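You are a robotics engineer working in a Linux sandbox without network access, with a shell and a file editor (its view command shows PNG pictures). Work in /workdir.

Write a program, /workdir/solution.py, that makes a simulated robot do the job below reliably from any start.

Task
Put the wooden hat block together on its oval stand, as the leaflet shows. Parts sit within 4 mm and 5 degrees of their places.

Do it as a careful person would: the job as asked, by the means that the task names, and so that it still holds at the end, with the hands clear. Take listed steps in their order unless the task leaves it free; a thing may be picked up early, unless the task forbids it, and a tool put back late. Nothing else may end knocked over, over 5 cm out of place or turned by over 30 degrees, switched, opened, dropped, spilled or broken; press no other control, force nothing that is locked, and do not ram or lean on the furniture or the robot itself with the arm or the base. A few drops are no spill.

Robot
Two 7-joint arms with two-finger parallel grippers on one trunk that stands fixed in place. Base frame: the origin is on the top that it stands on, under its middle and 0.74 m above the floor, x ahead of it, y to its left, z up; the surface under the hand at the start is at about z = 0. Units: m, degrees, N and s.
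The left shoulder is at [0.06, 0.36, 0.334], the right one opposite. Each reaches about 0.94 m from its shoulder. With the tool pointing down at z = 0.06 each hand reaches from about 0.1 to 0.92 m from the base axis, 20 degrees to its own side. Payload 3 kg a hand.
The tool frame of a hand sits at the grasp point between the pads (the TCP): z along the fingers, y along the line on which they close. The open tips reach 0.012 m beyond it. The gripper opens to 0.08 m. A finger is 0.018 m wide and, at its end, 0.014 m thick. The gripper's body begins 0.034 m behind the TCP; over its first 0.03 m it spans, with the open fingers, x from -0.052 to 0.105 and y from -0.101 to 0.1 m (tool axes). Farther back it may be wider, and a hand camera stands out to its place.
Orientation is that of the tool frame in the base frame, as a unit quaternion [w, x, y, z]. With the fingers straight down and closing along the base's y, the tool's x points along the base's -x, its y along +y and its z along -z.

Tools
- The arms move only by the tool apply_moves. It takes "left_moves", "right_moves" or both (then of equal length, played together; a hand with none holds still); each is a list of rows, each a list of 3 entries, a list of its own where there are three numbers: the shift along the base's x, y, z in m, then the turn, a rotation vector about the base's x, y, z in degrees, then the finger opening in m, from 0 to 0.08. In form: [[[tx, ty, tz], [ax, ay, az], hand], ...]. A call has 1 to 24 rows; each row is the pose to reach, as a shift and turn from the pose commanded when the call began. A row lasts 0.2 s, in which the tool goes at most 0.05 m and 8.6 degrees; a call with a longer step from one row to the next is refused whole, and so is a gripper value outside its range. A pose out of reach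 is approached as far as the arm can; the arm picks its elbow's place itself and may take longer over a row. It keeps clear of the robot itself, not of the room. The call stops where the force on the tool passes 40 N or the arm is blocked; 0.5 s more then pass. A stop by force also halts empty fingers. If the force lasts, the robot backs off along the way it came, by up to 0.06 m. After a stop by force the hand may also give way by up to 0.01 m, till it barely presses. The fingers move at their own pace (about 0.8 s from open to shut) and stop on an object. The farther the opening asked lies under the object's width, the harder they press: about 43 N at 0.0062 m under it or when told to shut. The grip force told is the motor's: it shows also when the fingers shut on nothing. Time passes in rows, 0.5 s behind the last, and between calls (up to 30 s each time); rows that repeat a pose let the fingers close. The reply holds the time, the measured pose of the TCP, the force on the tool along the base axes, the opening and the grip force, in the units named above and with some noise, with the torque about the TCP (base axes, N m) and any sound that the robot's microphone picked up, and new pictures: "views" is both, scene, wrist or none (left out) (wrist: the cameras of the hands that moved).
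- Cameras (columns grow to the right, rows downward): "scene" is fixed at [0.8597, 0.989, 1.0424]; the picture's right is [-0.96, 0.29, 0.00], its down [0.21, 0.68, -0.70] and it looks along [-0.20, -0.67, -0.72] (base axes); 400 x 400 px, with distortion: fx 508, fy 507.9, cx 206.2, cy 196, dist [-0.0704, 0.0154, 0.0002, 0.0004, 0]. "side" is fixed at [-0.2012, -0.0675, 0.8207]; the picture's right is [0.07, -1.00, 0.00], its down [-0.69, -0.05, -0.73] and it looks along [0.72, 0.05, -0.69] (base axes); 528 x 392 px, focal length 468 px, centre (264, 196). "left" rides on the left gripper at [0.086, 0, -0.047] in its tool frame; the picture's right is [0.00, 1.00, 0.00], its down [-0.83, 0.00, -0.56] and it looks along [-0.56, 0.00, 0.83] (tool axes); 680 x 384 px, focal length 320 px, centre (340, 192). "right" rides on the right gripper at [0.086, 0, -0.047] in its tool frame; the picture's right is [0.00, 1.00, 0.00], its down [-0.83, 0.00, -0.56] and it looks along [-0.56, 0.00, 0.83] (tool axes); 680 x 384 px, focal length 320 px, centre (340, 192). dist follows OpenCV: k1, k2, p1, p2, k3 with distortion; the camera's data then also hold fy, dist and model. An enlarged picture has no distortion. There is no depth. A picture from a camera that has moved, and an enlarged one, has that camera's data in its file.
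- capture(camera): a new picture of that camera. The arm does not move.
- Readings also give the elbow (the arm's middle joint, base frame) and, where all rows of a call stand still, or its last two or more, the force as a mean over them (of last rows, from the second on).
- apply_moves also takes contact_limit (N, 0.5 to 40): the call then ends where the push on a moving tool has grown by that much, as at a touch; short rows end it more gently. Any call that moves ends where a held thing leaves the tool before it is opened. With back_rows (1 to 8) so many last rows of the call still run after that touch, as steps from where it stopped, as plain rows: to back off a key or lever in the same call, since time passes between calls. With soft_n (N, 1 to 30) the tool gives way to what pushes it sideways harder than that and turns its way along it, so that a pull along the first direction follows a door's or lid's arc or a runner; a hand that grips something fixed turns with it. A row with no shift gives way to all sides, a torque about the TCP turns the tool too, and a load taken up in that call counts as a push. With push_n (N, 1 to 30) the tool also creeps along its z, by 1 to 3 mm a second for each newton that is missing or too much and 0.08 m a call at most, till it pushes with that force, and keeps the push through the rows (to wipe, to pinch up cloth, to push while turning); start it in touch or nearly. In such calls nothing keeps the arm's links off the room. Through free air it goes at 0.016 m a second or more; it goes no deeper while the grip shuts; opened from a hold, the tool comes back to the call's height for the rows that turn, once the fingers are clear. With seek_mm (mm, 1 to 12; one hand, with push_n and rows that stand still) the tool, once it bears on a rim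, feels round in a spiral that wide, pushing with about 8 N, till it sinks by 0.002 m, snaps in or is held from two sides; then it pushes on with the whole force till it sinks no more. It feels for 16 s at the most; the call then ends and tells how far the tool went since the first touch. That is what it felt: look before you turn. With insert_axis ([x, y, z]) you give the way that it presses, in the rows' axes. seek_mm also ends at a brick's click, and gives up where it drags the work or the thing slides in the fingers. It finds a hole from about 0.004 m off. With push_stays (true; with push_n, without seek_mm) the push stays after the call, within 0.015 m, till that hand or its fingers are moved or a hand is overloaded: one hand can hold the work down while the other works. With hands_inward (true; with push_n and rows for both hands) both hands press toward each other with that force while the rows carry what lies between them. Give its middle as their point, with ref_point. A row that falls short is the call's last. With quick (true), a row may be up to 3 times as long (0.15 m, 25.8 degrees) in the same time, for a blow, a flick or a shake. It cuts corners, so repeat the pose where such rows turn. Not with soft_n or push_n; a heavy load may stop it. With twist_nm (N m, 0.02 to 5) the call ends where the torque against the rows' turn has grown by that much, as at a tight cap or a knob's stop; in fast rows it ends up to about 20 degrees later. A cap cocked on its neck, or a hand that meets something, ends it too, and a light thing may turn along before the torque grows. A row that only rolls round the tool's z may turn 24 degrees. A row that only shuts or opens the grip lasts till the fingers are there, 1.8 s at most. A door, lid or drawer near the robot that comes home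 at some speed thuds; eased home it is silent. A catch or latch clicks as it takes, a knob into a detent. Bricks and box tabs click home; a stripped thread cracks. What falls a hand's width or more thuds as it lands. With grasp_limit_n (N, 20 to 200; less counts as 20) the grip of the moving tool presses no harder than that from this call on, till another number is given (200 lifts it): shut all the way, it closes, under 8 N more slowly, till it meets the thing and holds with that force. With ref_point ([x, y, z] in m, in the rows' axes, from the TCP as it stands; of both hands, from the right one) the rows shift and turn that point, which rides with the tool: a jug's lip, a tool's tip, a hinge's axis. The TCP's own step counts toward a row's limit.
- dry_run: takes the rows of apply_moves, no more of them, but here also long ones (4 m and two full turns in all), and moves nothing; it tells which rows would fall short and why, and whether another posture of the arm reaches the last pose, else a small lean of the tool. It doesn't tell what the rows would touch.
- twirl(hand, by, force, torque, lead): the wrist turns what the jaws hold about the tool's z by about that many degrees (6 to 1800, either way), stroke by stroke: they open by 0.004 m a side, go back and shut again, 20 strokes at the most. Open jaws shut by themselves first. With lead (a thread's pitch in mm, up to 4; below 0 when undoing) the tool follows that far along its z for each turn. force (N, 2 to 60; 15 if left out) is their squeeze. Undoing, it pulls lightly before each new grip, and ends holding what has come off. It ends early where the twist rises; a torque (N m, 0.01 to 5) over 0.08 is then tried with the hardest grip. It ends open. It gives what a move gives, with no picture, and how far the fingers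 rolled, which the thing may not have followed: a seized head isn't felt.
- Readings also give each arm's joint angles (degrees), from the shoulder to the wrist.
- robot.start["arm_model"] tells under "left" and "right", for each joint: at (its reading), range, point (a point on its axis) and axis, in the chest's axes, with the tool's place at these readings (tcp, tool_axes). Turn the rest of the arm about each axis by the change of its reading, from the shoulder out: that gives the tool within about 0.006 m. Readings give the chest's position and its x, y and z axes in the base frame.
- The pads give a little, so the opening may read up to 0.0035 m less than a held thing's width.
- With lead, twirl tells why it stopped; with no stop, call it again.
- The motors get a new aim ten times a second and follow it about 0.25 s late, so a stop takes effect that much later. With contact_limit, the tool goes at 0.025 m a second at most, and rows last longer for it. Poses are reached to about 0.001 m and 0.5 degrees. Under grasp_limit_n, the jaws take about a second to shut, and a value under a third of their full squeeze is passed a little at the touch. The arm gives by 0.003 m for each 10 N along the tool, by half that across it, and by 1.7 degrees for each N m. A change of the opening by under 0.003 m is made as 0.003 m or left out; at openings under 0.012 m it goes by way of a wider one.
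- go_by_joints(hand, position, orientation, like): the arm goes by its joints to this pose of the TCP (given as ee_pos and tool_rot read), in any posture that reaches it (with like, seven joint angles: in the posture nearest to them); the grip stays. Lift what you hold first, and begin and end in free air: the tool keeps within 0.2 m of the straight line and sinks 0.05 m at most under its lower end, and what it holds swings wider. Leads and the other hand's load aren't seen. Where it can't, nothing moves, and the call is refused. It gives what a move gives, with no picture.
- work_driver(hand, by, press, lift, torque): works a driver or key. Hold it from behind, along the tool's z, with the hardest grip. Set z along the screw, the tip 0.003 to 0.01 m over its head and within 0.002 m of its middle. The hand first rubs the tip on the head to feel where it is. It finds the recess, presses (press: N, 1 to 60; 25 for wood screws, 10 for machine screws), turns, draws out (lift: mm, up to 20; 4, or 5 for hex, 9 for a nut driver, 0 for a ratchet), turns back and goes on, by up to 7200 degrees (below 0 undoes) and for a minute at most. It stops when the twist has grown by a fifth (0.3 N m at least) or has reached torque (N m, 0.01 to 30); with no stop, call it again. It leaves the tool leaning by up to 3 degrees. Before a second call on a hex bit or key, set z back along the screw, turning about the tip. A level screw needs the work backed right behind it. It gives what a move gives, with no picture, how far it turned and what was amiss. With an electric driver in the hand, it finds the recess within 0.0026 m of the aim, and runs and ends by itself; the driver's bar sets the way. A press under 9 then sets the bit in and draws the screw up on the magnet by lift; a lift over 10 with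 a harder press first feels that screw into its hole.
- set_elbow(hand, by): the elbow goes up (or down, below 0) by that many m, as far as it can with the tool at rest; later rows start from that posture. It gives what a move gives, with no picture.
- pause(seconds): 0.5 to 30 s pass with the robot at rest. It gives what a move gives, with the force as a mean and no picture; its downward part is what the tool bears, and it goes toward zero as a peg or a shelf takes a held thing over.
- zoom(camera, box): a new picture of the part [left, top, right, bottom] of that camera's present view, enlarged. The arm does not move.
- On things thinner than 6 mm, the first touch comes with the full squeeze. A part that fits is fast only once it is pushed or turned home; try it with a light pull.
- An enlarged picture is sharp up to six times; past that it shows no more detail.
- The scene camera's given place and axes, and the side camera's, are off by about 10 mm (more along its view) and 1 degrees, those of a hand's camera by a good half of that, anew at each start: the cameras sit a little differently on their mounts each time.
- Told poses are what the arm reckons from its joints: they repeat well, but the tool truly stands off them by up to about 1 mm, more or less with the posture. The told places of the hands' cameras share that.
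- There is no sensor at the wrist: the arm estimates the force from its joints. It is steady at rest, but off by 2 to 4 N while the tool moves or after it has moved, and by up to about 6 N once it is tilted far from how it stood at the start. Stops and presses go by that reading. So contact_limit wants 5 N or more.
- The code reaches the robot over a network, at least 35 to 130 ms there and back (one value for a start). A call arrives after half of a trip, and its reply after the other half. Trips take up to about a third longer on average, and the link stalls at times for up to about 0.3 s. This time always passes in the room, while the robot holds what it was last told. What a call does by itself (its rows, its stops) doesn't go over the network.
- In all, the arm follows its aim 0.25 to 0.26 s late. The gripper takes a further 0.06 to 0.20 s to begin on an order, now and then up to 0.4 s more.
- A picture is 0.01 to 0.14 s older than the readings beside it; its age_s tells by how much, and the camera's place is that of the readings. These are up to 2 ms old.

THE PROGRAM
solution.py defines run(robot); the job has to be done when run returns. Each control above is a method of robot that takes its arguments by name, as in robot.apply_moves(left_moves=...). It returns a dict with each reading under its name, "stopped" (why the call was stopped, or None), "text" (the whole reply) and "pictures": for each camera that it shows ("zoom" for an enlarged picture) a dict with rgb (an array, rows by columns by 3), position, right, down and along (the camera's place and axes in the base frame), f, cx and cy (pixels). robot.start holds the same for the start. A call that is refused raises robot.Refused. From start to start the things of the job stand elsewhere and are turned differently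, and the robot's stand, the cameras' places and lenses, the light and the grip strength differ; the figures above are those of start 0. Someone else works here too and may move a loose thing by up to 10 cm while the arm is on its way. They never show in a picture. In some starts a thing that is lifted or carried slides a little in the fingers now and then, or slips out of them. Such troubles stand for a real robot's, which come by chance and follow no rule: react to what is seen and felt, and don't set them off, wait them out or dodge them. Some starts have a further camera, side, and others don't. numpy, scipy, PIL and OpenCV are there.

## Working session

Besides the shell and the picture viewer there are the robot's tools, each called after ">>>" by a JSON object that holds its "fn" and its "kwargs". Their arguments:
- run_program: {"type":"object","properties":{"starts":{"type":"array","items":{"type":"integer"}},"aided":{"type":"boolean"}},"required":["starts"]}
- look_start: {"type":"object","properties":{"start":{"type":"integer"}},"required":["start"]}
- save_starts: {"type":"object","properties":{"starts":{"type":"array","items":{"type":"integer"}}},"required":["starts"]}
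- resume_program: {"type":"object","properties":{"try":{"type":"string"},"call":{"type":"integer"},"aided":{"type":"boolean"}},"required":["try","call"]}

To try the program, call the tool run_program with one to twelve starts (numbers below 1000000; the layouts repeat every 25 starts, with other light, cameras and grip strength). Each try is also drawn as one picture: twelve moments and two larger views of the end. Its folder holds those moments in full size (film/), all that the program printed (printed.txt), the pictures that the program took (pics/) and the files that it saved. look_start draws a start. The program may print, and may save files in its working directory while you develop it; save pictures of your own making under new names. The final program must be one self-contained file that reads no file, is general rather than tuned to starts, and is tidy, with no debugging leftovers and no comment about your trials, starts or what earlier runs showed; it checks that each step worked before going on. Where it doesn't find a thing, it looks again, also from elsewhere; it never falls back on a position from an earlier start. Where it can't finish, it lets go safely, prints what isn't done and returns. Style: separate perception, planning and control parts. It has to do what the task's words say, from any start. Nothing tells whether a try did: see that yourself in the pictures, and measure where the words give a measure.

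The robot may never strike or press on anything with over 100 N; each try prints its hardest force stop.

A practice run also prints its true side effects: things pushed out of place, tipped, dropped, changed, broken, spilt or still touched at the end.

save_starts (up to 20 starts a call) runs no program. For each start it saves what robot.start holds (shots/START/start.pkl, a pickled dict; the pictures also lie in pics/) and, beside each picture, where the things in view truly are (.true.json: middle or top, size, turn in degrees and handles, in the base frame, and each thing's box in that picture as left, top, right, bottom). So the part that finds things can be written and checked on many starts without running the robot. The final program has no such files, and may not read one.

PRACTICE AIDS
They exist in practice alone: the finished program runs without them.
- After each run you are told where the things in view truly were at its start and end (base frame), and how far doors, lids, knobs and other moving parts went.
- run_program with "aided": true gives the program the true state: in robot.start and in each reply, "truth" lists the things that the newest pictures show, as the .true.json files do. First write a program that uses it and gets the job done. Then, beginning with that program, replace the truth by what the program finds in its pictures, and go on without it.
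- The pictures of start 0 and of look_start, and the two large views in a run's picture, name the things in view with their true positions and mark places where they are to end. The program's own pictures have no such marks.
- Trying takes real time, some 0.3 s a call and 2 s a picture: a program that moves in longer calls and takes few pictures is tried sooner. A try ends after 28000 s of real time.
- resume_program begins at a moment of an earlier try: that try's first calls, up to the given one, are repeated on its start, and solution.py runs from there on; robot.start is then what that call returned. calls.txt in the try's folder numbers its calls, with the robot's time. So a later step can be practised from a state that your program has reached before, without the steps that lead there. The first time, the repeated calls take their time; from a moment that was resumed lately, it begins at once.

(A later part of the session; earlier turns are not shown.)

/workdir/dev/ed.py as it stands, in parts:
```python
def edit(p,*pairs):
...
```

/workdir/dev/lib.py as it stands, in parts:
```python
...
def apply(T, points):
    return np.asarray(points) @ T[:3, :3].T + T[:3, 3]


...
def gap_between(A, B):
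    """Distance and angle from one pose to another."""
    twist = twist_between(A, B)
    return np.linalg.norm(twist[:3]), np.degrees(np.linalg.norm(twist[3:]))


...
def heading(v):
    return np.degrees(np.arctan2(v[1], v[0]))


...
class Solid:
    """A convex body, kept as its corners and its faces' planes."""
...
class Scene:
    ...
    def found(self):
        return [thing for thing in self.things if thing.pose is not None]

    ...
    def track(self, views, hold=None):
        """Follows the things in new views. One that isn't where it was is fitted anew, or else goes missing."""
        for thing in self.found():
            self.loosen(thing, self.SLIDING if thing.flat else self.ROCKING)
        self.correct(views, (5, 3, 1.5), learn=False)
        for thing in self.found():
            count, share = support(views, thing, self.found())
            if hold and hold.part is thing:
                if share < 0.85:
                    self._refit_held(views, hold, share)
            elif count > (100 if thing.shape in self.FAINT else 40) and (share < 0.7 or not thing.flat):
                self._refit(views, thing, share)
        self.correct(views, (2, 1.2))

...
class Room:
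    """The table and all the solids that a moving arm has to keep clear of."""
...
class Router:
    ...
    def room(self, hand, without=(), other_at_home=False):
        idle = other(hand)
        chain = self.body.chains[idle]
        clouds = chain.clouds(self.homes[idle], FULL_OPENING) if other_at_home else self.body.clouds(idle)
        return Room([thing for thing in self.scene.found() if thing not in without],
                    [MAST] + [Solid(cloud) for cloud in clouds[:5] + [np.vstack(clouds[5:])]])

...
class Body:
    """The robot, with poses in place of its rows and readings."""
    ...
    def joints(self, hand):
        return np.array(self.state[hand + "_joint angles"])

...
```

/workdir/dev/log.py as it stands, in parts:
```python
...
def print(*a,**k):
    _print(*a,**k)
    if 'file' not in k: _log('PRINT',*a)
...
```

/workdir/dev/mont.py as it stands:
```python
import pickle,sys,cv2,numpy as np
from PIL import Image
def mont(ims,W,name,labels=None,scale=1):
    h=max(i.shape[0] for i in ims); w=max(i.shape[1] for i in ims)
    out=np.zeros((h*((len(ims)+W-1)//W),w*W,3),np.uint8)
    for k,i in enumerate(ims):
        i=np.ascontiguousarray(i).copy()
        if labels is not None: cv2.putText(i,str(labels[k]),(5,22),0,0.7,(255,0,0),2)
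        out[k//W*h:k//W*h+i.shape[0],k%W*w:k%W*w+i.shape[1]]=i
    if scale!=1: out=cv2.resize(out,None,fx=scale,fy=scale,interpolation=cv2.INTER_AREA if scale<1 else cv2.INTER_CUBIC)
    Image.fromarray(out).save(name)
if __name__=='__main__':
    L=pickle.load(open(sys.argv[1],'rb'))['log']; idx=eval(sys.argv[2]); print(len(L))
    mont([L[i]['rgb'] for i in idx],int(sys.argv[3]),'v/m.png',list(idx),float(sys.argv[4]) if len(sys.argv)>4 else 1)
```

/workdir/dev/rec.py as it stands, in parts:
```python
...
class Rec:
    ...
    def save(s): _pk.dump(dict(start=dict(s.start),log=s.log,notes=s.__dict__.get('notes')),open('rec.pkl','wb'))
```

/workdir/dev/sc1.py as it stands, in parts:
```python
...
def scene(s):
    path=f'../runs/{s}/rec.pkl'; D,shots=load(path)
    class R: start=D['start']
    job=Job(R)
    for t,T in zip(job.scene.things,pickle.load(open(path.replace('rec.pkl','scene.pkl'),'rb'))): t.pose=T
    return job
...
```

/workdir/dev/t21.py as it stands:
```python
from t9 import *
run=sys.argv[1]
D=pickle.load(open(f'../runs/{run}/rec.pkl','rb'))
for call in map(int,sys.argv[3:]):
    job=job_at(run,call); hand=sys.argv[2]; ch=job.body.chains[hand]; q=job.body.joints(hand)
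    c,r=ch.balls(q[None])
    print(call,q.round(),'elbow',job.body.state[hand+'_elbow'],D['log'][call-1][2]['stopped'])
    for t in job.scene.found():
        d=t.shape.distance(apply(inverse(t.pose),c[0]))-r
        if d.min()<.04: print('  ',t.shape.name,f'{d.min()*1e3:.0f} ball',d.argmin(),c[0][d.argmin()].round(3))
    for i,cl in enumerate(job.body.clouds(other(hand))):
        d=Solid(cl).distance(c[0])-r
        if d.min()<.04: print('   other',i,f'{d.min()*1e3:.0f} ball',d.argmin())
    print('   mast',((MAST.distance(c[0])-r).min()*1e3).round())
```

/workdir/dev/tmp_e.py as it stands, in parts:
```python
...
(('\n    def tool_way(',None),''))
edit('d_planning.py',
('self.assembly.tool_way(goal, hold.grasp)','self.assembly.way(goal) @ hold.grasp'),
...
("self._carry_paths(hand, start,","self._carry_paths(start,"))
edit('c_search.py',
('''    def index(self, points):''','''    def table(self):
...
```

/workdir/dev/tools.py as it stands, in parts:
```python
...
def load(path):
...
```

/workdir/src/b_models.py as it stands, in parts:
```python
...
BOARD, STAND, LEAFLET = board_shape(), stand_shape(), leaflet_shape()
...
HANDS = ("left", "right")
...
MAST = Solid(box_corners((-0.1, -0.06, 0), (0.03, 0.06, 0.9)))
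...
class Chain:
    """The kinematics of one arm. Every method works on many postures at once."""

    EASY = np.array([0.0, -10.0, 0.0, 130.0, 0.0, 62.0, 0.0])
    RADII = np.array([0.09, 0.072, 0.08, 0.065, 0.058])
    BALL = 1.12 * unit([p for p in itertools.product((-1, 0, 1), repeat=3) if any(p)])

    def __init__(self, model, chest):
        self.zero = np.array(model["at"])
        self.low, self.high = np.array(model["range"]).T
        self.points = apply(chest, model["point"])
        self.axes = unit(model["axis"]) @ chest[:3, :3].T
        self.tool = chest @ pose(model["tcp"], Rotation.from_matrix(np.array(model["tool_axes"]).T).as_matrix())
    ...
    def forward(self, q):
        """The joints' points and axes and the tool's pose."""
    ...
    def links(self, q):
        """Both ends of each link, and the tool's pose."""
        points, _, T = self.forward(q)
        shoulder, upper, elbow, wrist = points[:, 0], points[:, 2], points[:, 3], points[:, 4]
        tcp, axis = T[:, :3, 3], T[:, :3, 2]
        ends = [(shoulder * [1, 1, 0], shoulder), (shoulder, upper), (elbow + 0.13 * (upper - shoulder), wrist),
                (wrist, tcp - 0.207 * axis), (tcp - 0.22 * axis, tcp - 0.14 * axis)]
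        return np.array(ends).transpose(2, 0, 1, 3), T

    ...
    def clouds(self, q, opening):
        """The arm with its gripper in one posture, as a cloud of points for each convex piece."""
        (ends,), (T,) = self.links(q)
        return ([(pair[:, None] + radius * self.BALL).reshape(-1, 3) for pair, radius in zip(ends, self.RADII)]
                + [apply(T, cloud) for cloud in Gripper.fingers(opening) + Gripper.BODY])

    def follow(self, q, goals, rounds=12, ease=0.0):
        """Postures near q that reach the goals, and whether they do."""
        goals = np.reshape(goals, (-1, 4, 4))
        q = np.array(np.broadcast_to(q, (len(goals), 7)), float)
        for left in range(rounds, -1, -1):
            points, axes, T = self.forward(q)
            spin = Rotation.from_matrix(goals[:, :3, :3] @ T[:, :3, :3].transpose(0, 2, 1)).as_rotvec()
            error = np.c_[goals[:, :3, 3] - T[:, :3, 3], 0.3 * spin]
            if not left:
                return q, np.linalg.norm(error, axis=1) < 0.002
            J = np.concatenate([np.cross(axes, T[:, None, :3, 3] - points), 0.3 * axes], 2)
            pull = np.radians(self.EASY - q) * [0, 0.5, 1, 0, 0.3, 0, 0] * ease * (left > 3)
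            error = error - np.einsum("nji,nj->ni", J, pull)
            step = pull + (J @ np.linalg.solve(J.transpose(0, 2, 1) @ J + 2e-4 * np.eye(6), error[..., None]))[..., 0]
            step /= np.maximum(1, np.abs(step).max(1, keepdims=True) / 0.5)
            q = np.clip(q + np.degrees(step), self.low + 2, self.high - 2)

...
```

```bash
cd /workdir/dev; export OMP_NUM_THREADS=1; python - <<'E'
from ed import edit
edit('b_models.py',
('''    RADII = np.array([0.09, 0.072, 0.08, 0.065, 0.058])''','''    # Plinth, upper arm, forearm, the bulge on the forearm's side, wrist and flange.
    RADII = np.array([0.09, 0.072, 0.08, 0.056, 0.065, 0.058])'''),
('''        points, _, T = self.forward(q)
        shoulder, upper''','''        points, axes, T = self.forward(q)
        shoulder, upper'''),
('''        tcp, axis = T[:, :3, 3], T[:, :3, 2]
''','''        tcp, axis, bulge = T[:, :3, 3], T[:, :3, 2], wrist + 0.07 * axes[:, 5]
'''),
('''                (wrist, tcp - 0.207 * axis), (tcp''','''                (bulge - 0.11 * axes[:, 4], bulge), (wrist, tcp - 0.207 * axis), (tcp'''))
edit('d_planning.py',
('''        return Room([thing for thing in self.scene.found() if thing not in without],
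                    [MAST] + [Solid(cloud) for cloud in clouds[:5] + [np.vstack(clouds[5:])]])''',
'''        links, gripper = clouds[:len(Chain.RADII)], np.vstack(clouds[len(Chain.RADII):])
        return Room([thing for thing in self.scene.found() if thing not in without],
                    [MAST] + [Solid(cloud) for cloud in links + [gripper]])'''))
edit('c_search.py',
('''                if share < 0.85:
''','''                if share < (0.5 if thing.shape in self.FAINT and len(views) == 1 else 0.85):
'''))
E
python build.py; grep -n "clouds\b.*\[" lib.py | head -20; cat > t25.py <<'E'
from tools import *
from PIL import Image
D=pickle.load(open('../runs/037_start51/rec.pkl','rb'))
class R: start=D['start']
b=Body(R); ims=[]
for cam in ('scene','side'):
    if cam not in R.start['pictures']: continue
    p=R.start['pictures'][cam]; S=3; im=cv2.resize(np.uint8(p['rgb']),None,fx=S,fy=S,interpolation=cv2.INTER_CUBIC)
    Rm=np.c_[p['right'],p['down'],p['along']]
    for h in HANDS:
        for i,c in enumerate(b.clouds(h)[1:6]):
            l=(c-p['position'])@Rm; u=(l[:,:2]/l[:,2:]*p['f']+[p['cx'],p['cy']])*S
            cv2.polylines(im,[cv2.convexHull(np.int32(u))],True,(255,0,0) if i==2 else (0,255,0),1)
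    ims.append(im[:900])
Image.fromarray(np.hstack([i[:min(len(j) for j in ims)] for i in ims])).save('../v/m.png')
E
python t25.py; python t21.py 037_start51 right 242 246 251
```

```text
1125:        radii = np.broadcast_to(radii, clouds.shape[:2]).ravel()
1195:        clouds = chain.clouds(self.homes[idle], FULL_OPENING) if other_at_home else self.body.clouds(idle)
1196:        links, gripper = clouds[:len(Chain.RADII)], np.vstack(clouds[len(Chain.RADII):])
1631:                              [MAST] + [Solid(planner.router.body.clouds(hand)[0]) for hand in HANDS])
242 [68. 50.  2. 91.  5. 21. 75.] elbow [0.1712, -0.0851, 0.4718] stopped in row 7 (right hand): the arm was blocked; the commanded pose is now the measured one
   leaflet -9 ball 17 [0.213 0.23  0.228]
   mast 48.0
246 [67. 53.  2. 88.  5. 21. 75.] elbow [0.173, -0.08, 0.4589] stopped in row 7 (right hand): the arm was blocked; the commanded pose is now the measured one
   leaflet -11 ball 17 [0.216 0.235 0.217]
   mast 42.0
251 [  72.   52.   -3.   87.  -19.   28. -128.] elbow [0.1561, -0.0759, 0.4633] stopped in row 8 (right hand): the arm was blocked (forearm on something outside); the commanded pose is now the measured one
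   leaflet -26 ball 17 [0.203 0.223 0.21 ]
   other 0 35 ball 17
   mast 34.0
```

View /workdir/v/m.png

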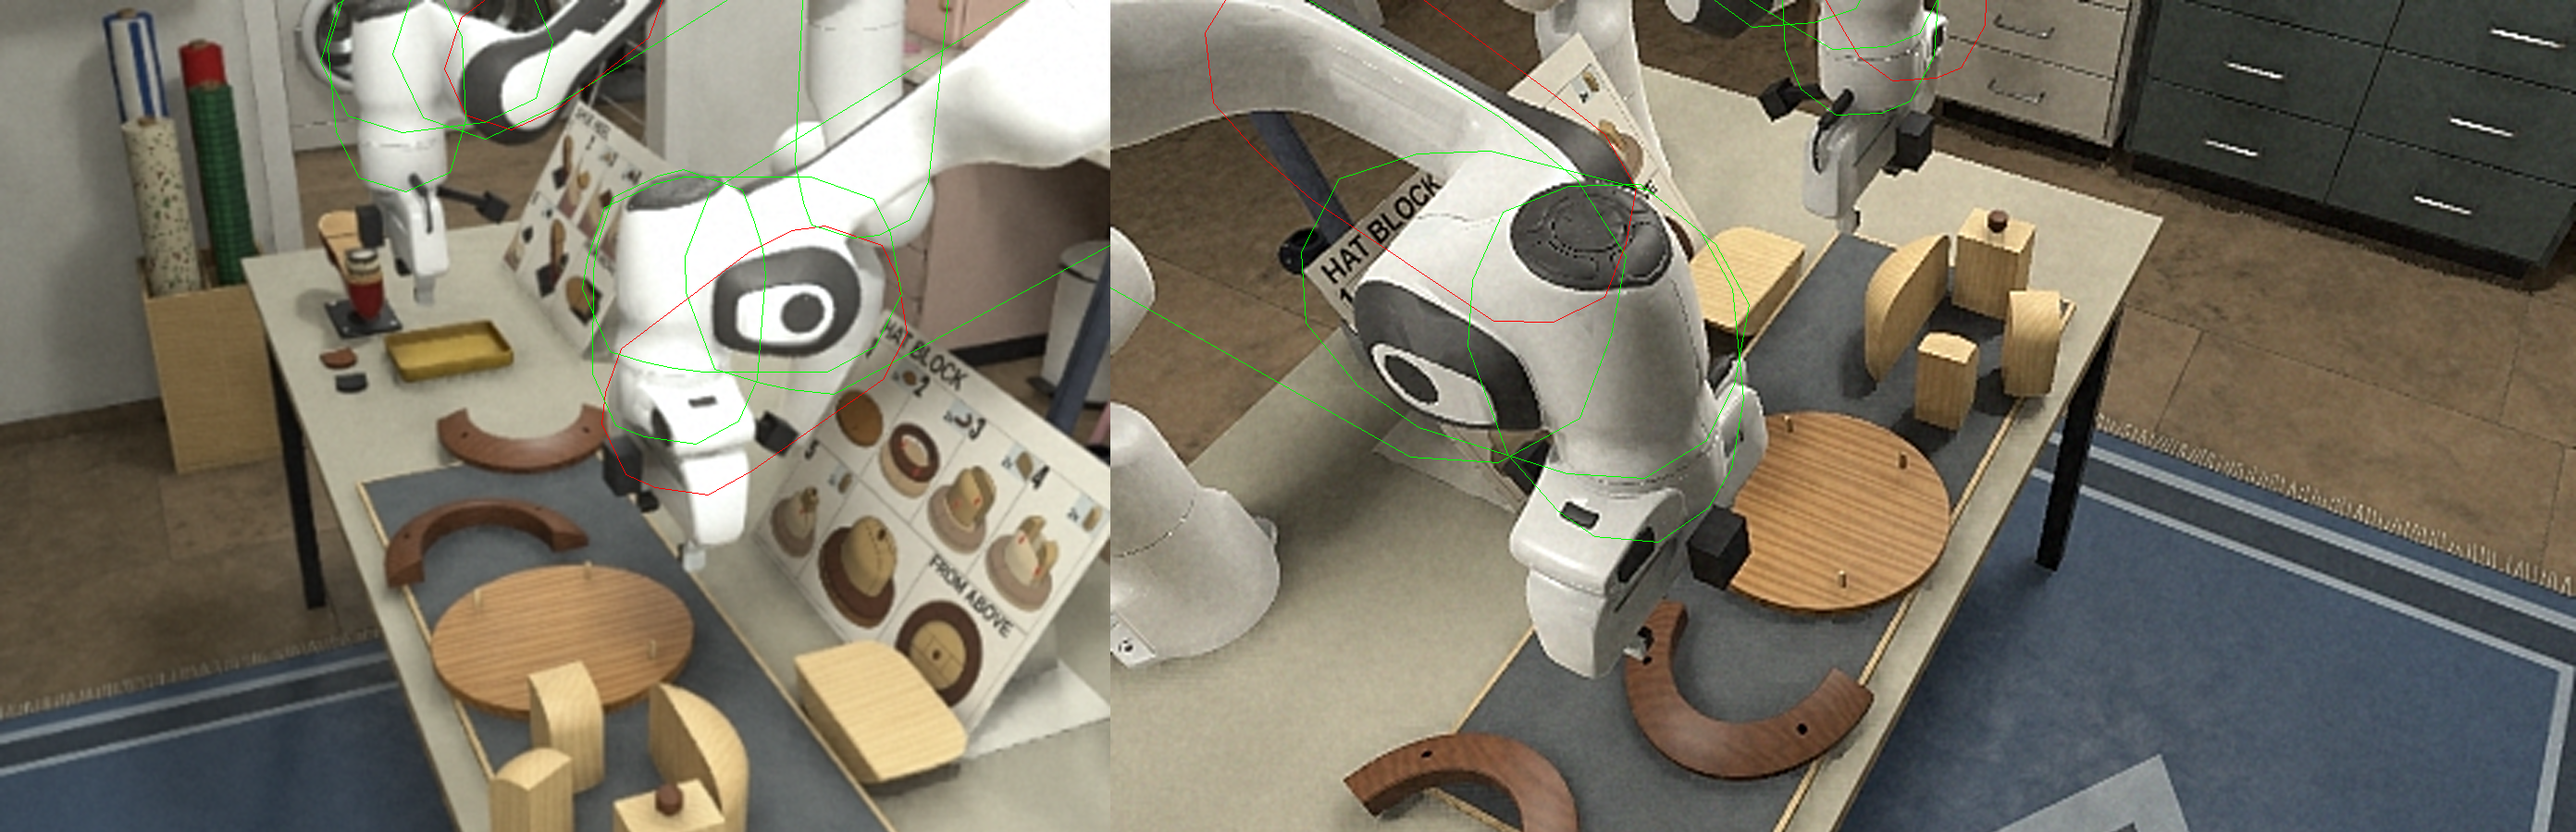

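```bash
cd /workdir/dev; export OMP_NUM_THREADS=1; python - <<'E'
from ed import edit
edit('b_models.py',
('''    # Plinth, upper arm, forearm, the bulge on the forearm's side, wrist and flange.''','''    # Plinth, upper arm, forearm, the bulge on the forearm's inner side, wrist and flange.'''),
('''        tcp, axis, bulge = T[:, :3, 3], T[:, :3, 2], wrist + 0.07 * axes[:, 5]
''','''        tcp, axis, bulge = T[:, :3, 3], T[:, :3, 2], wrist - 0.07 * np.sign(self.shoulder[1]) * axes[:, 5]
'''))
E
python build.py; python t25.py; python - <<'E'
from tools import *
from PIL import Image
im=Image.open('../v/m.png'); im.crop((400,0,1200,600)).save('../v/m.png')
D=pickle.load(open('../runs/037_start51/rec.pkl','rb'))
class R: start=D['start']
b=Body(R); print(b.chains['left'].axes.round(2), b.joints('left'))
E
cat t20.py; sed -n 1,30p t13.py
```

```text
[[ 0.    0.   -1.  ]
 [-0.23  0.97  0.  ]
 [ 0.08  0.02 -1.  ]
 [ 0.36  0.93  0.05]
 [-0.72  0.25  0.65]
 [ 0.32  0.95  0.  ]
 [-0.   -0.    1.  ]] [-13.   -4.9  34.2 134.4   3.4  49.7  18.7]
from t9 import *
name,seed=sys.argv[1],int(sys.argv[2]); rng=np.random.default_rng(seed)
job=case(name); part=[p for p in job.scene.parts if Righter.is_lying(p)][0]; print(name,seed,end=': ')
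for i in range(22):
    t=time.time(); R=Righter(job.planner,part); s=R.next_stroke()
    print(f'({R.start[0,3]*100:.0f},{R.start[1,3]*100:.0f},{heading(R.start[:3,0]):.0f}){s.hand[0] if s else "NONE"}{time.time()-t:.0f}',end=' ',flush=True)
    if s is None or len(s.arc): break
    end=s.result@inverse(R.resting.rest); loc=inverse(R.start)@end; yaw=heading(loc[:3,0]); crown=apply(inverse(R.start),s.tools[0,:3,3])[0]<-.06
    if len(s.tools)==6:
        if crown and abs(yaw)>5: end=end@pose((0,np.sign(yaw)*.01*abs(yaw)/36,0))@turn(Z,-yaw*rng.uniform(.12,.38))
        end=end@pose(rng.normal(size=3)*[.003,.003,0])@turn(Z,rng.normal()*3)
    else: end=end@pose(rng.normal(size=3)*[0,.003,0])@pose((-.002,0,0))@turn(Z,rng.normal()*1.5)
    part.pose=R._settled(end)@R.resting.rest
print('UP' if s and len(s.arc) else 'FAIL',i+1)
from t9 import *
from t11 import job_x
job=job_x('035_start8',243); part=[p for p in job.scene.parts if Righter.is_lying(p)][0]
print(simulate(job,part))
```

View /workdir/v/m.png

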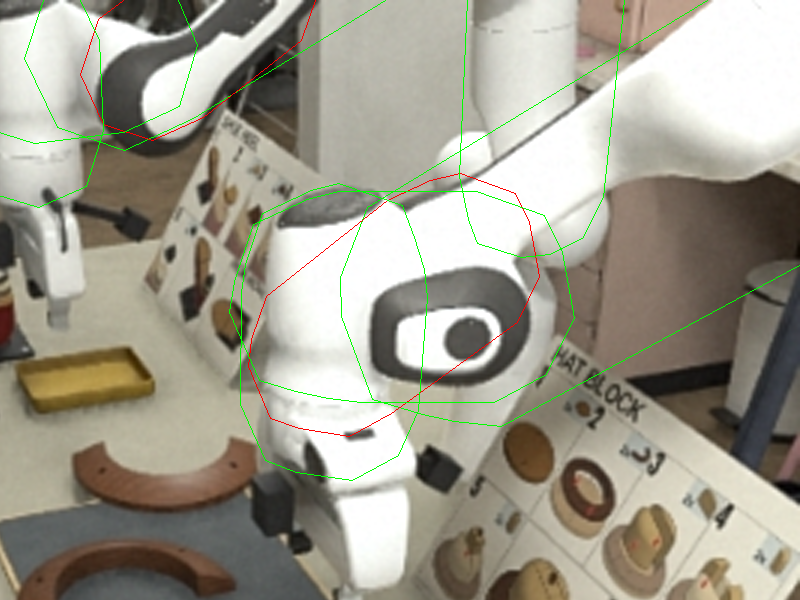

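```bash
cd /workdir/dev; export OMP_NUM_THREADS=1 OPENBLAS_NUM_THREADS=1; python - <<'E'
from ed import edit
edit('b_models.py',
('''        tcp, axis, bulge = T[:, :3, 3], T[:, :3, 2], wrist - 0.07 * np.sign(self.shoulder[1]) * axes[:, 5]
''','''        tcp, axis = T[:, :3, 3], T[:, :3, 2]
        back, outward = np.sign(self.shoulder[1]) * axes[:, 4:6].transpose(1, 0, 2)
        bulge = wrist - 0.07 * outward
'''),
('''(bulge - 0.11 * axes[:, 4], bulge)''','''(bulge + 0.11 * back, bulge)'''))
E
python build.py; python t25.py; python t21.py 037_start51 right 242 | tail -2; python - <<'E'
from PIL import Image
im=Image.open('../v/m.png'); im.crop((400,0,1200,600)).save('../v/m.png')
E
grep -n "PLAN.*None" ../runs/037_start51/log.txt | head -1;  grep -n "PLAN.*None" ../runs/037_start33/log.txt | head -1; grep -A1 -m1 "STROKE" ../runs/037_start51/log.txt | cut -c1-100;  grep -A1 -m1 "STROKE" ../runs/037_start33/log.txt | cut -c1-100
```

```text
   leaflet -9 ball 17 [0.213 0.23  0.228]
   mast 48.0
86:PLAN 0.5s None
148:PLAN 0.2s None
STROKE 32s [0.322, 0.228, 0.0] 0 CD right 6 [0.324, 0.109, 0.042] z[-0.0, 0.0, -1.0] => [0.322, 0.28
#91 swing l [0.4, 0.52, 0.42]
STROKE 203s [0.28, 0.378, 0.0] -6 CD right 6 [0.269, 0.261, 0.042] z[-0.0, 0.0, -1.0] => [0.286, 0.4
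#164 swing l [0.4, 0.52, 0.42]
```

View /workdir/v/m.png

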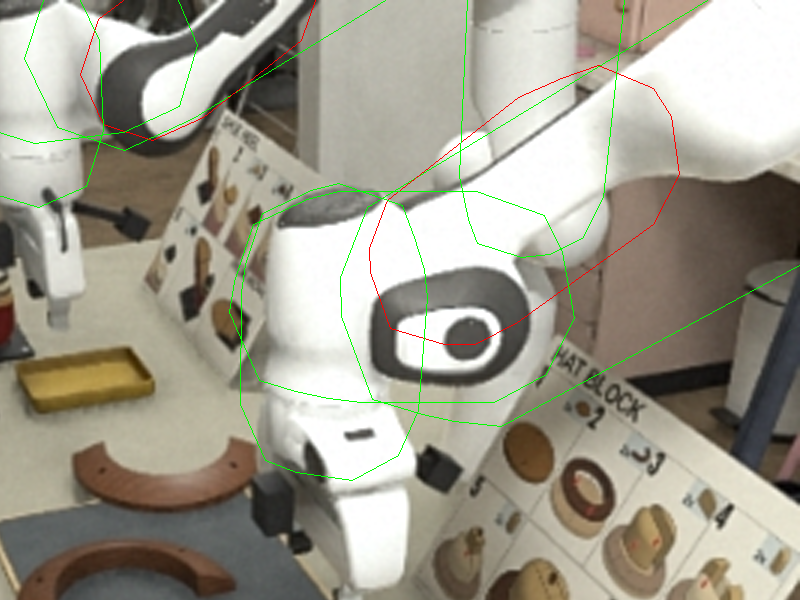

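```bash
cd /workdir/dev; export OMP_NUM_THREADS=1 OPENBLAS_NUM_THREADS=1; (for s in 0 1; do python t20.py 037_start51:90 $s; done; python t20.py 1 2) > o1.txt 2>&1 &
cd /workdir/dev; export OMP_NUM_THREADS=1 OPENBLAS_NUM_THREADS=1; (for s in 0 1; do python t20.py 037_start33:163 $s; done;  python t20.py 019_start8:94 2) > o2.txt 2>&1; wait; cat o1.txt o2.txt
```

```text
Still running in the background as job /tmp/bash_jobs.1000/e4c5b459b7af (pid 10249).
```

```bash
cd /workdir/dev; cat o1.txt o2.txt; grep STROKE ../runs/037_start51/log.txt | cut -c1-140
```

```text
037_start51:90 0: (32,23,0)r29 (32,29,1)r43 (32,35,4)r17 (31,35,-32)l20 (31,34,-43)r79 (26,38,-44)l65 (26,37,-74)r104 (25,40,-74)l12 (25,39,-84)NONE71 FAIL 9
037_start51:90 1: (32,23,0)r27 (32,29,-4)r13 (33,35,-2)r19 (33,41,-0)l14 (34,40,-29)r20 (37,45,-29)l23 (35,47,-75)l5 (41,49,-75)l4 (44,44,-90)l4 UP 9
1 2: (32,23,0)r54 (32,28,-7)r14 (33,31,-5)r20 (34,37,-6)r14 (34,43,-6)l11 (34,42,-26)r19 (37,47,-29)l13 (37,45,-57)r6 (37,45,-90)l5 (43,45,-88)l4 UP 10
037_start33:163 0: (28,38,-6)NONE249 FAIL 1
037_start33:163 1: (28,38,-6)NONE242 FAIL 1
019_start8:94 2: (28,38,-5)NONE238 FAIL 1
STROKE 32s [0.322, 0.228, 0.0] 0 CD right 6 [0.324, 0.109, 0.042] z[-0.0, 0.0, -1.0] => [0.322, 0.288, 0.025] 0
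STROKE 18s [0.322, 0.29, 0.0] 0 CD right 6 [0.323, 0.172, 0.042] z[-0.0, 0.0, -1.0] => [0.322, 0.35, 0.025] 0
STROKE 26s [0.322, 0.353, 0.0] 0 CD right 6 [0.323, 0.234, 0.042] z[-0.0, 0.0, -1.0] => [0.322, 0.413, 0.025] 0
STROKE 15s [0.322, 0.415, 0.0] 0 CD left 6 [0.23, 0.459, 0.038] z[0.0, -0.8, -0.6] => [0.335, 0.411, 0.025] -36
STROKE 16s [0.323, 0.412, 0.0] -34 CD right 6 [0.379, 0.351, 0.036] z[-0.3, 0.2, -1.0] => [0.308, 0.432, 0.025] -72
STROKE 21s [0.304, 0.437, 0.0] -66 CD left 6 [0.299, 0.534, 0.045] z[-0.5, -0.2, -0.8] => [0.305, 0.423, 0.025] -103
STROKE 7s [0.303, 0.422, 0.0] -90 CD right 6 [0.3, 0.342, 0.04] z[-0.2, 0.2, -1.0] => [0.303, 0.447, 0.025] -90
STROKE 8s [0.308, 0.45, 0.0] -97 CD left 6 [0.188, 0.472, 0.038] z[-0.1, -0.8, -0.6] => [0.367, 0.443, 0.025] -97
STROKE 13s [0.346, 0.421, 0.0] -101 CD right 6 [0.329, 0.344, 0.037] z[0.1, 0.3, -1.0] => [0.357, 0.48, 0.025] -101
STROKE 13s [0.345, 0.42, 0.0] -101 CD right 6 [0.328, 0.344, 0.037] z[0.1, 0.3, -1.0] => [0.357, 0.479, 0.025] -101
STROKE 24s [0.345, 0.419, 0.0] -101 CD right 6 [0.331, 0.341, 0.039] z[0.3, 0.2, -1.0] => [0.35, 0.444, 0.025] -101
STROKE 22s [0.345, 0.42, 0.0] -101 CD right 6 [0.331, 0.341, 0.039] z[0.3, 0.2, -1.0] => [0.35, 0.444, 0.025] -101
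STROKE 6s [0.352, 0.448, 0.0] -107 CD right 6 [0.35, 0.366, 0.039] z[0.3, 0.1, -1.0] => [0.354, 0.459, 0.025] -91
STROKE 5s [0.356, 0.465, 0.0] -92 CD left 6 [0.235, 0.479, 0.038] z[-0.0, -0.8, -0.6] => [0.416, 0.462, 0.025] -93
STROKE 4s [0.413, 0.45, 0.0] -102 CD left 6 [0.393, 0.546, 0.044] z[-0.3, 0.1, -1.0] => [0.412, 0.444, 0.025] -87
STROKE 5s [0.413, 0.447, 0.0] -96 CD left 6 [0.293, 0.468, 0.038] z[-0.1, -0.8, -0.6] => [0.438, 0.445, 0.025] -96
STROKE 4s [0.44, 0.447, 0.0] -94 CD left TIP [0.453, 0.536, 0.044] z[-0.2, 0.2, -1.0] => [0.436, 0.386, 0.06] -89
```

```bash
cd /workdir/dev; export OMP_NUM_THREADS=1; cat > t26.py <<'E'
from tools import *
import glob
rows=[]
for f in sorted(glob.glob('../runs/03[4567]*/rec.pkl')):
    D=pickle.load(open(f,'rb')); run=f.split('/')[2]
    class R: start=D['start']
    b=Body(R); Ls=[n[2][1] for n in D['notes'] if n[2][1] is not None]
    if not Ls: continue
    skin=apply(Ls[-1],LEAFLET.solids[0].skin(.006))
    for c,(n,kw,r) in enumerate(D['log']):
        b.state={**b.state,**r}
        if n!='apply_moves': continue
        h='left' if 'left_moves' in kw else 'right'; ch=b.chains[h]; P,A,T=ch.forward(b.joints(h)); P,A=P[0],A[0]; s=np.sign(ch.shoulder[1])
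        loc=(skin-P[4])@np.c_[np.cross(A[5],A[4]),-s*A[5],-s*A[4]]
        d=min(np.linalg.norm(loc-c_,axis=1).min() for c_ in np.linspace([0,.07,0],[0,.07,-.11],4))
        if d<.075: rows.append((run,c+1,h,'blocked' in (r.get('stopped') or ''),loc,b.joints(h),T[0]))
    del D
pickle.dump(rows,open('/tmp/rows.pkl','wb'))
for run,c,h,bl,loc,q,T in rows:
    o=''
    for c_ in ([0,.05,0],[0,.075,-.06],[0,.09,-.12]):
        d=np.linalg.norm(loc-c_,axis=1); o+=f' {d.min()*1e3:3.0f} {(loc[d.argmin()]*1e3).round().astype(int).tolist()}'
    print(run[1:3],run[9:],c,h[0],'BLOCK' if bl else '',o)
E
python t26.py | awk '{k=$1" "$2" "$5" "$9; if(!(k in s)){s[k]=1; print}}' | head -50
```

```text
34 8 3 r    82 [78, 78, 0]  77 [64, 106, -30] 108 [82, 93, -49]
35 1 90 r    81 [43, 116, 19]  76 [42, 134, -36] 103 [53, 128, -40]
35 1 91 r    84 [44, 120, 16]  77 [39, 138, -41]  97 [60, 128, -54]
35 1 108 r    81 [44, 116, 15]  74 [39, 135, -41]  97 [58, 126, -51]
35 1 109 r    85 [43, 121, 17]  74 [41, 136, -48]  89 [59, 128, -65]
35 1 110 r    84 [47, 118, 17]  74 [40, 135, -46]  90 [59, 126, -62]
35 1 126 r    85 [49, 117, 16]  75 [42, 136, -49]  91 [59, 127, -61]
35 1 127 r    85 [46, 121, 6]  70 [40, 132, -53]  77 [59, 124, -84]
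35 1 128 r    85 [43, 122, 8]  71 [37, 134, -49]  79 [57, 126, -79]
35 1 163 r    75 [61, 90, 19]  75 [61, 110, -35] 102 [77, 94, -54]
35 16 77 r   101 [70, 83, -64]  68 [68, 84, -67]  86 [68, 84, -67]
35 16 78 r   101 [71, 83, -64]  69 [68, 84, -66]  87 [68, 84, -66]
36 16 78 r   102 [79, 82, -57]  70 [68, 88, -67]  86 [68, 88, -67]
36 16 172 r    85 [48, 120, -7]  81 [53, 119, -17] 113 [78, 111, -41]
36 16 174 r    65 [38, 102, -10]  46 [15, 118, -53]  61 [37, 113, -77]
36 16 176 r    71 [41, 107, -11]  52 [24, 120, -50]  73 [50, 113, -73]
36 8 107 r    67 [32, 107, 13]  58 [31, 122, -44]  83 [51, 114, -59]
36 8 108 r   101 [81, 99, -37]  71 [51, 122, -73]  74 [55, 121, -82]
36 8 109 r    93 [73, 102, -25]  67 [45, 124, -62]  76 [54, 121, -76]
36 8 144 r    86 [31, 129, 13]  84 [27, 149, -31]  93 [36, 165, -79]
37 31 78 r    76 [37, 117, -3]  69 [41, 119, -25] 103 [64, 113, -43]
37 31 79 r    76 [37, 117, -2]  70 [41, 119, -24] 103 [64, 113, -42]
37 31 80 r    82 [39, 122, -4]  80 [49, 120, -17] 114 [72, 115, -35]
37 33 168 r    66 [32, 105, 15]  58 [30, 121, -42]  84 [55, 112, -61]
37 33 169 r    99 [79, 98, -35]  68 [49, 121, -71]  73 [53, 120, -80]
37 33 170 r    90 [70, 100, -24]  64 [42, 123, -61]  75 [56, 118, -79]
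37 33 243 r    67 [56, 85, -7]  55 [39, 114, -51]  63 [45, 117, -86]
37 33 244 r   119 [99, 64, -66]  83 [71, 90, -101]  54 [48, 112, -130]
37 33 245 r   110 [95, 65, -53]  77 [70, 91, -89]  53 [48, 113, -119]
37 51 242 r BLOCK   84 [54, 113, 11]  74 [48, 131, -50]  77 [58, 129, -87]
37 51 246 r BLOCK   82 [53, 111, 13]  72 [46, 130, -50]  72 [52, 134, -96]
37 51 251 r BLOCK   71 [18, 119, 6]  53 [14, 126, -56]  46 [15, 131, -104]
37 51 255 r    72 [13, 120, 7]  54 [12, 127, -51]  46 [11, 134, -112]
37 51 256 r    77 [20, 124, 6]  57 [17, 129, -60]  45 [14, 133, -120]
37 51 257 r    76 [18, 123, 8]  56 [12, 129, -54]  46 [12, 134, -114]
37 51 273 r    82 [22, 129, 3]  61 [16, 134, -58]  49 [15, 137, -119]
```

```bash
cd /workdir/dev; export OMP_NUM_THREADS=1; python - <<'E'
from tools import *
D=pickle.load(open('../runs/037_start51/rec.pkl','rb'))
last=None
for c,n,poses,m,e in D['notes']:
    T=poses[1]
    if T is not None and (last is None or gap_between(T,last)[0]>.001): print(c,n,T[:3,3],round(heading(T[:3,0]),1)); last=T
for c in (241,242,246,251,255): 
    r=D['log'][c-1][2]; print(c,r['stopped'],r['right_joint angles'],r['right_torque'],r.get('sound'))
print(D['log'][241][2]['text'][:900])
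class R: start=D['start']
b=Body(R); print(b.chains['right'].low,b.chains['right'].high)
E
```

```text
22 1 [0.181 0.068 0.   ] 0.2
33 1 [0.18  0.069 0.001] 0.4
41 1 [0.18  0.068 0.001] 0.3
65 1 [0.181 0.068 0.001] -0.2
79 2 [0.18  0.068 0.001] -0.3
93 1 [0.181 0.067 0.001] -0.0
164 4 [0.182 0.068 0.001] 0.3
204 1 [0.187 0.066 0.   ] 2.6
220 4 [0.186 0.066 0.   ] 2.1
222 1 [0.184 0.067 0.   ] 1.5
238 4 [0.183 0.068 0.001] 0.7
269 4 [ 0.164  0.061 -0.   ] 2.8
397 2 [ 0.164  0.062 -0.   ] 2.5
410 1 [ 0.163  0.062 -0.   ] 2.5
441 2 [0.162 0.062 0.   ] 2.5
444 2 [0.163 0.061 0.   ] 2.7
484 1 [0.163 0.062 0.   ] 2.2
241 None [62.3, 32.8, 2.5, 95.5, 5.9, 34.6, 70.8] [0.02, 0.11, 0.19] None
242 stopped in row 7 (right hand): the arm was blocked; the commanded pose is now the measured one [67.5, 50.5, 1.8, 90.9, 4.7, 20.8, 75.1] [-0.06, 0.07, 0.1] None
246 stopped in row 7 (right hand): the arm was blocked; the commanded pose is now the measured one [67.4, 52.8, 1.8, 88.5, 4.8, 21.2, 75.4] [-0.15, 0.01, 0.25] None
251 stopped in row 8 (right hand): the arm was blocked (forearm on something outside); the commanded pose is now the measured one [72.2, 52.1, -3.0, 86.9, -18.7, 27.9, -127.5] [-0.07, 0.08, 0.41] None
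255 None [71.0, 53.7, -1.9, 85.2, -19.5, 27.9, -127.7] [0.16, 0.17, 0.23] None
time_s: 694.8
left_ee_pos: [0.4, 0.5201, 0.4205]
left_tool_rot: [-0.001, 0.0, 1.0, 0.001]
left_wrist_force: [0.8, 1.3, -0.6]
left_torque: [-0.02, -0.03, 0.18]
left_width: 0.0801
left_finger_force: 0.1
left_joint angles: [-26.3, -33.3, 0.9, 137.8, 0.4, 75.6, -25.5]
left_elbow: [-0.033, 0.3119, 0.643]
right_ee_pos: [0.3274, 0.3388, 0.0535]
right_tool_rot: [0.018, 0.093, 0.983, 0.157]
right_wrist_force: [-1.4, -1.4, 1.5]
right_torque: [-0.06, 0.07, 0.1]
right_width: 0.0
right_finger_force: 23.2
right_joint angles: [67.5, 50.5, 1.8, 90.9, 4.7, 20.8, 75.1]
right_elbow: [0.1712, -0.0851, 0.4718]
right joints allow a turn about the tool's z of: [60.0, -320.0]
the right forearm leant on something, up to 20 N
chest position: [-0.0, -0.0001, 0.3341]
chest axes: [[1.0, 0.0, 0.0], [0.0, 1.0, 0.0], [0.0, 0.0, 1.0]]
stops so far: 1
stopped in row 7 (right hand): the arm was blocked; the commanded pose
[-164.  -99. -164.    6. -164.  -33. -209.] [164.  99. 164. 174. 164. 179. 119.]
```

```bash
cd /workdir/dev; export OMP_NUM_THREADS=1; cat > t26.py <<'E'
from tools import *
import glob,re,collections
rows=[]; odd=collections.Counter()
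for f in sorted(glob.glob('../runs/0[123]*/rec.pkl')):
    D=pickle.load(open(f,'rb')); run=f.split('/')[2]
    class R: start=D['start']
    b=Body(R); Ls=[n[2][1] for n in D.get('notes') or [] if n[2][1] is not None]
    skin=apply(Ls[min(4,len(Ls)-1)],LEAFLET.solids[0].skin(.006)) if Ls else None
    for c,(n,kw,r) in enumerate(D['log']):
        b.state={**b.state,**r}; lean=[l for l in r.get('text','').split('\n') if 'leant' in l]
        for l in r.get('text','').split('\n'):
            if not re.match(r'(left|right)_|time_s|chest|stops so|stopped in|(left|right) joints allow',l): odd[re.sub(r'[-\d.]+','#',l)[:90]]+=1
        if lean: print(run,c+1,n,lean)
        if n!='apply_moves' or skin is None or 'left_moves' not in kw and 'right_moves' not in kw: continue
        h='left' if 'left_moves' in kw else 'right'; ch=b.chains[h]; P,A,T=ch.forward(b.joints(h)); P,A=P[0],A[0]; s=np.sign(ch.shoulder[1])
        loc=(skin-P[4])@np.c_[np.cross(A[5],A[4]),-s*A[5],-s*A[4]]
        d=min(np.linalg.norm(loc-c_,axis=1).min() for c_ in np.linspace([0,.07,0],[0,.07,-.11],4))
        if d<.075: rows.append((run,c+1,h,bool(lean),loc,b.joints(h),T[0]))
    del D
pickle.dump(rows,open('/tmp/rows.pkl','wb'))
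for k,v in odd.most_common(25): print(v,k)
E
python t26.py
```

```text
022_start1 254 apply_moves ['the right forearm leant on something, up to 11 N']
036_start16 174 apply_moves ['the right forearm leant on something, up to 8 N']
036_start8 107 apply_moves ['the right forearm leant on something, up to 8 N']
037_start33 168 apply_moves ['the right forearm leant on something, up to 10 N']
037_start51 242 apply_moves ['the right forearm leant on something, up to 20 N']
037_start51 246 apply_moves ['the right forearm leant on something, up to 10 N']
037_start51 251 apply_moves ['the right forearm leant on something, up to 21 N']
4308 taken
1058 # times; it has an f, cx and cy of its own
7 the right forearm leant on something, up to # N
3 right hand out of reach, approached as far as the arm can: row # (row #: the arm would mee
3 right hand out of reach, approached as far as the arm can: row # (row #: the arm is stretc
2 heard: thud
1 left hand out of reach, approached as far as the arm can: row # (row #: joint #, # at its 
1 heard: thud, thud
1 
```

```bash
cd /workdir/dev; export OMP_NUM_THREADS=1; python - <<'E'
from tools import *
rows=pickle.load(open('/tmp/rows.pkl','rb'))
def cl(loc,balls): return min(np.linalg.norm(loc-c,axis=1).min()-r for c,r in balls)*1e3
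for run,c,h,bl,loc,q,T in rows:
    if run=='037_start51' and c>242: continue
    o=''
    for c_ in ([0,.05,0],[0,.075,-.06],[0,.09,-.12]):
        d=np.linalg.norm(loc-c_,axis=1); o+=f' {d.min()*1e3:3.0f} {(loc[d.argmin()]*1e3).round().astype(int).tolist()}'
    if np.linalg.norm(loc-[0,.06,-.03],axis=1).min()<.076: print(run[1:3],run[9:],c,h[0],'LEAN' if bl else '    ',o,q.round().astype(int).tolist(),T[:3,3])
E
```

```text
15 6 71 r        78 [41, 116, -4]  71 [40, 120, -22] 105 [68, 112, -43] [70, 38, -1, 102, -10, 38, 47] [0.309 0.258 0.085]
15 6 72 r        76 [38, 115, -3]  69 [38, 118, -21] 103 [66, 111, -43] [70, 38, -1, 102, -10, 37, 48] [0.308 0.257 0.085]
15 6 73 r        81 [41, 120, -4]  79 [46, 119, -13] 114 [74, 111, -35] [70, 37, -1, 102, -10, 38, 48] [0.307 0.258 0.097]
19 11 100 r        73 [47, 103, -17]  59 [40, 107, -31]  93 [63, 99, -52] [66, 45, 1, 90, -12, 43, -56] [0.357 0.285 0.085]
19 11 101 r        73 [48, 103, -17]  59 [38, 108, -29]  93 [64, 99, -53] [66, 45, 1, 89, -12, 43, -56] [0.357 0.286 0.085]
19 11 102 r        77 [48, 107, -19]  68 [48, 108, -24] 103 [73, 99, -47] [66, 44, 1, 90, -12, 44, -56] [0.356 0.286 0.096]
22 1 254 r LEAN   62 [34, 101, 11]  52 [29, 115, -46]  77 [55, 104, -68] [68, 47, 3, 93, -3, 40, -95] [0.292 0.285 0.04 ]
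22 1 255 r        77 [43, 115, -2]  60 [31, 125, -55]  64 [51, 116, -92] [69, 60, 3, 68, -3, 52, -94] [0.308 0.354 0.041]
22 1 256 r        75 [39, 114, 5]  59 [28, 126, -55]  67 [51, 115, -85] [68, 57, 3, 74, -4, 49, -94] [0.306 0.343 0.042]
22 1 335 r        59 [50, 80, 11]  57 [48, 100, -44]  85 [66, 84, -66] [67, 54, 7, 83, 18, 37, -33] [0.257 0.355 0.041]
22 1 470 r        60 [44, 90, -12]  44 [29, 107, -56]  44 [37, 107, -102] [68, 66, 6, 63, 2, 35, 67] [0.3   0.422 0.046]
22 1 579 r        59 [42, 90, -12]  42 [27, 108, -57]  42 [34, 108, -103] [68, 66, 7, 62, 0, 35, 69] [0.299 0.424 0.045]
22 8 205 r        75 [60, 94, 4]  76 [57, 108, -22] 109 [80, 94, -46] [57, 47, 17, 95, 3, 51, 52] [0.223 0.263 0.044]
36 16 174 r LEAN   62 [37, 100, -8]  44 [15, 116, -55]  61 [41, 110, -79] [65, 49, 0, 90, -10, 40, 85] [0.371 0.266 0.04 ]
36 16 175 r        63 [37, 100, -8]  44 [16, 116, -55]  62 [42, 110, -79] [65, 49, 0, 90, -10, 40, 85] [0.371 0.266 0.041]
36 16 176 r        69 [39, 106, -9]  50 [22, 118, -48]  72 [49, 111, -71] [65, 48, 0, 90, -10, 42, 85] [0.372 0.266 0.053]
36 8 107 r LEAN   50 [26, 92, 10]  44 [24, 105, -40]  79 [47, 97, -56] [68, 43, 4, 102, -5, 36, -100] [0.269 0.261 0.041]
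36 8 108 r        90 [71, 86, -42]  56 [46, 105, -72]  67 [52, 102, -79] [69, 55, 5, 78, -5, 48, -99] [0.275 0.338 0.043]
36 8 109 r        80 [63, 88, -31]  51 [39, 107, -62]  70 [50, 103, -73] [69, 52, 5, 82, -5, 46, -99] [0.275 0.326 0.043]
36 8 144 r        70 [33, 110, 9]  67 [18, 134, -33]  80 [38, 149, -81] [40, 62, 45, 85, -50, 54, 69] [0.248 0.316 0.042]
37 31 78 r        77 [36, 118, -2]  70 [41, 120, -24] 103 [63, 114, -42] [69, 38, 0, 102, -12, 38, 49] [0.309 0.259 0.084]
37 31 79 r        77 [36, 118, -2]  71 [41, 120, -24] 104 [63, 114, -41] [69, 38, 0, 102, -12, 37, 49] [0.309 0.259 0.085]
37 33 168 r LEAN   52 [27, 94, 11]  47 [27, 107, -40]  81 [47, 100, -55] [66, 43, 5, 101, -6, 36, -100] [0.27  0.261 0.042]
37 33 169 r        90 [70, 88, -41]  56 [45, 108, -71]  68 [51, 105, -78] [68, 55, 6, 78, -6, 47, -98] [0.277 0.338 0.043]
37 33 170 r        80 [62, 90, -30]  51 [38, 110, -61]  70 [53, 104, -77] [68, 52, 6, 83, -7, 45, -98] [0.276 0.326 0.042]
37 33 243 r        55 [51, 71, -5]  42 [28, 106, -58]  55 [39, 104, -83] [68, 52, 3, 91, 8, 20, 35] [0.297 0.343 0.035]
37 51 170 r        69 [58, 87, 6]  61 [51, 108, -54]  72 [61, 98, -84] [72, 57, -3, 79, 25, 32, 63] [0.309 0.365 0.036]
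37 51 171 r        72 [60, 90, 9]  65 [56, 108, -54]  76 [65, 100, -81] [72, 55, -2, 82, 26, 30, 61] [0.313 0.354 0.037]
37 51 242 r LEAN   64 [37, 101, 10]  54 [33, 117, -51]  65 [49, 111, -82] [68, 50, 2, 91, 5, 21, 75] [0.327 0.338 0.053]
```

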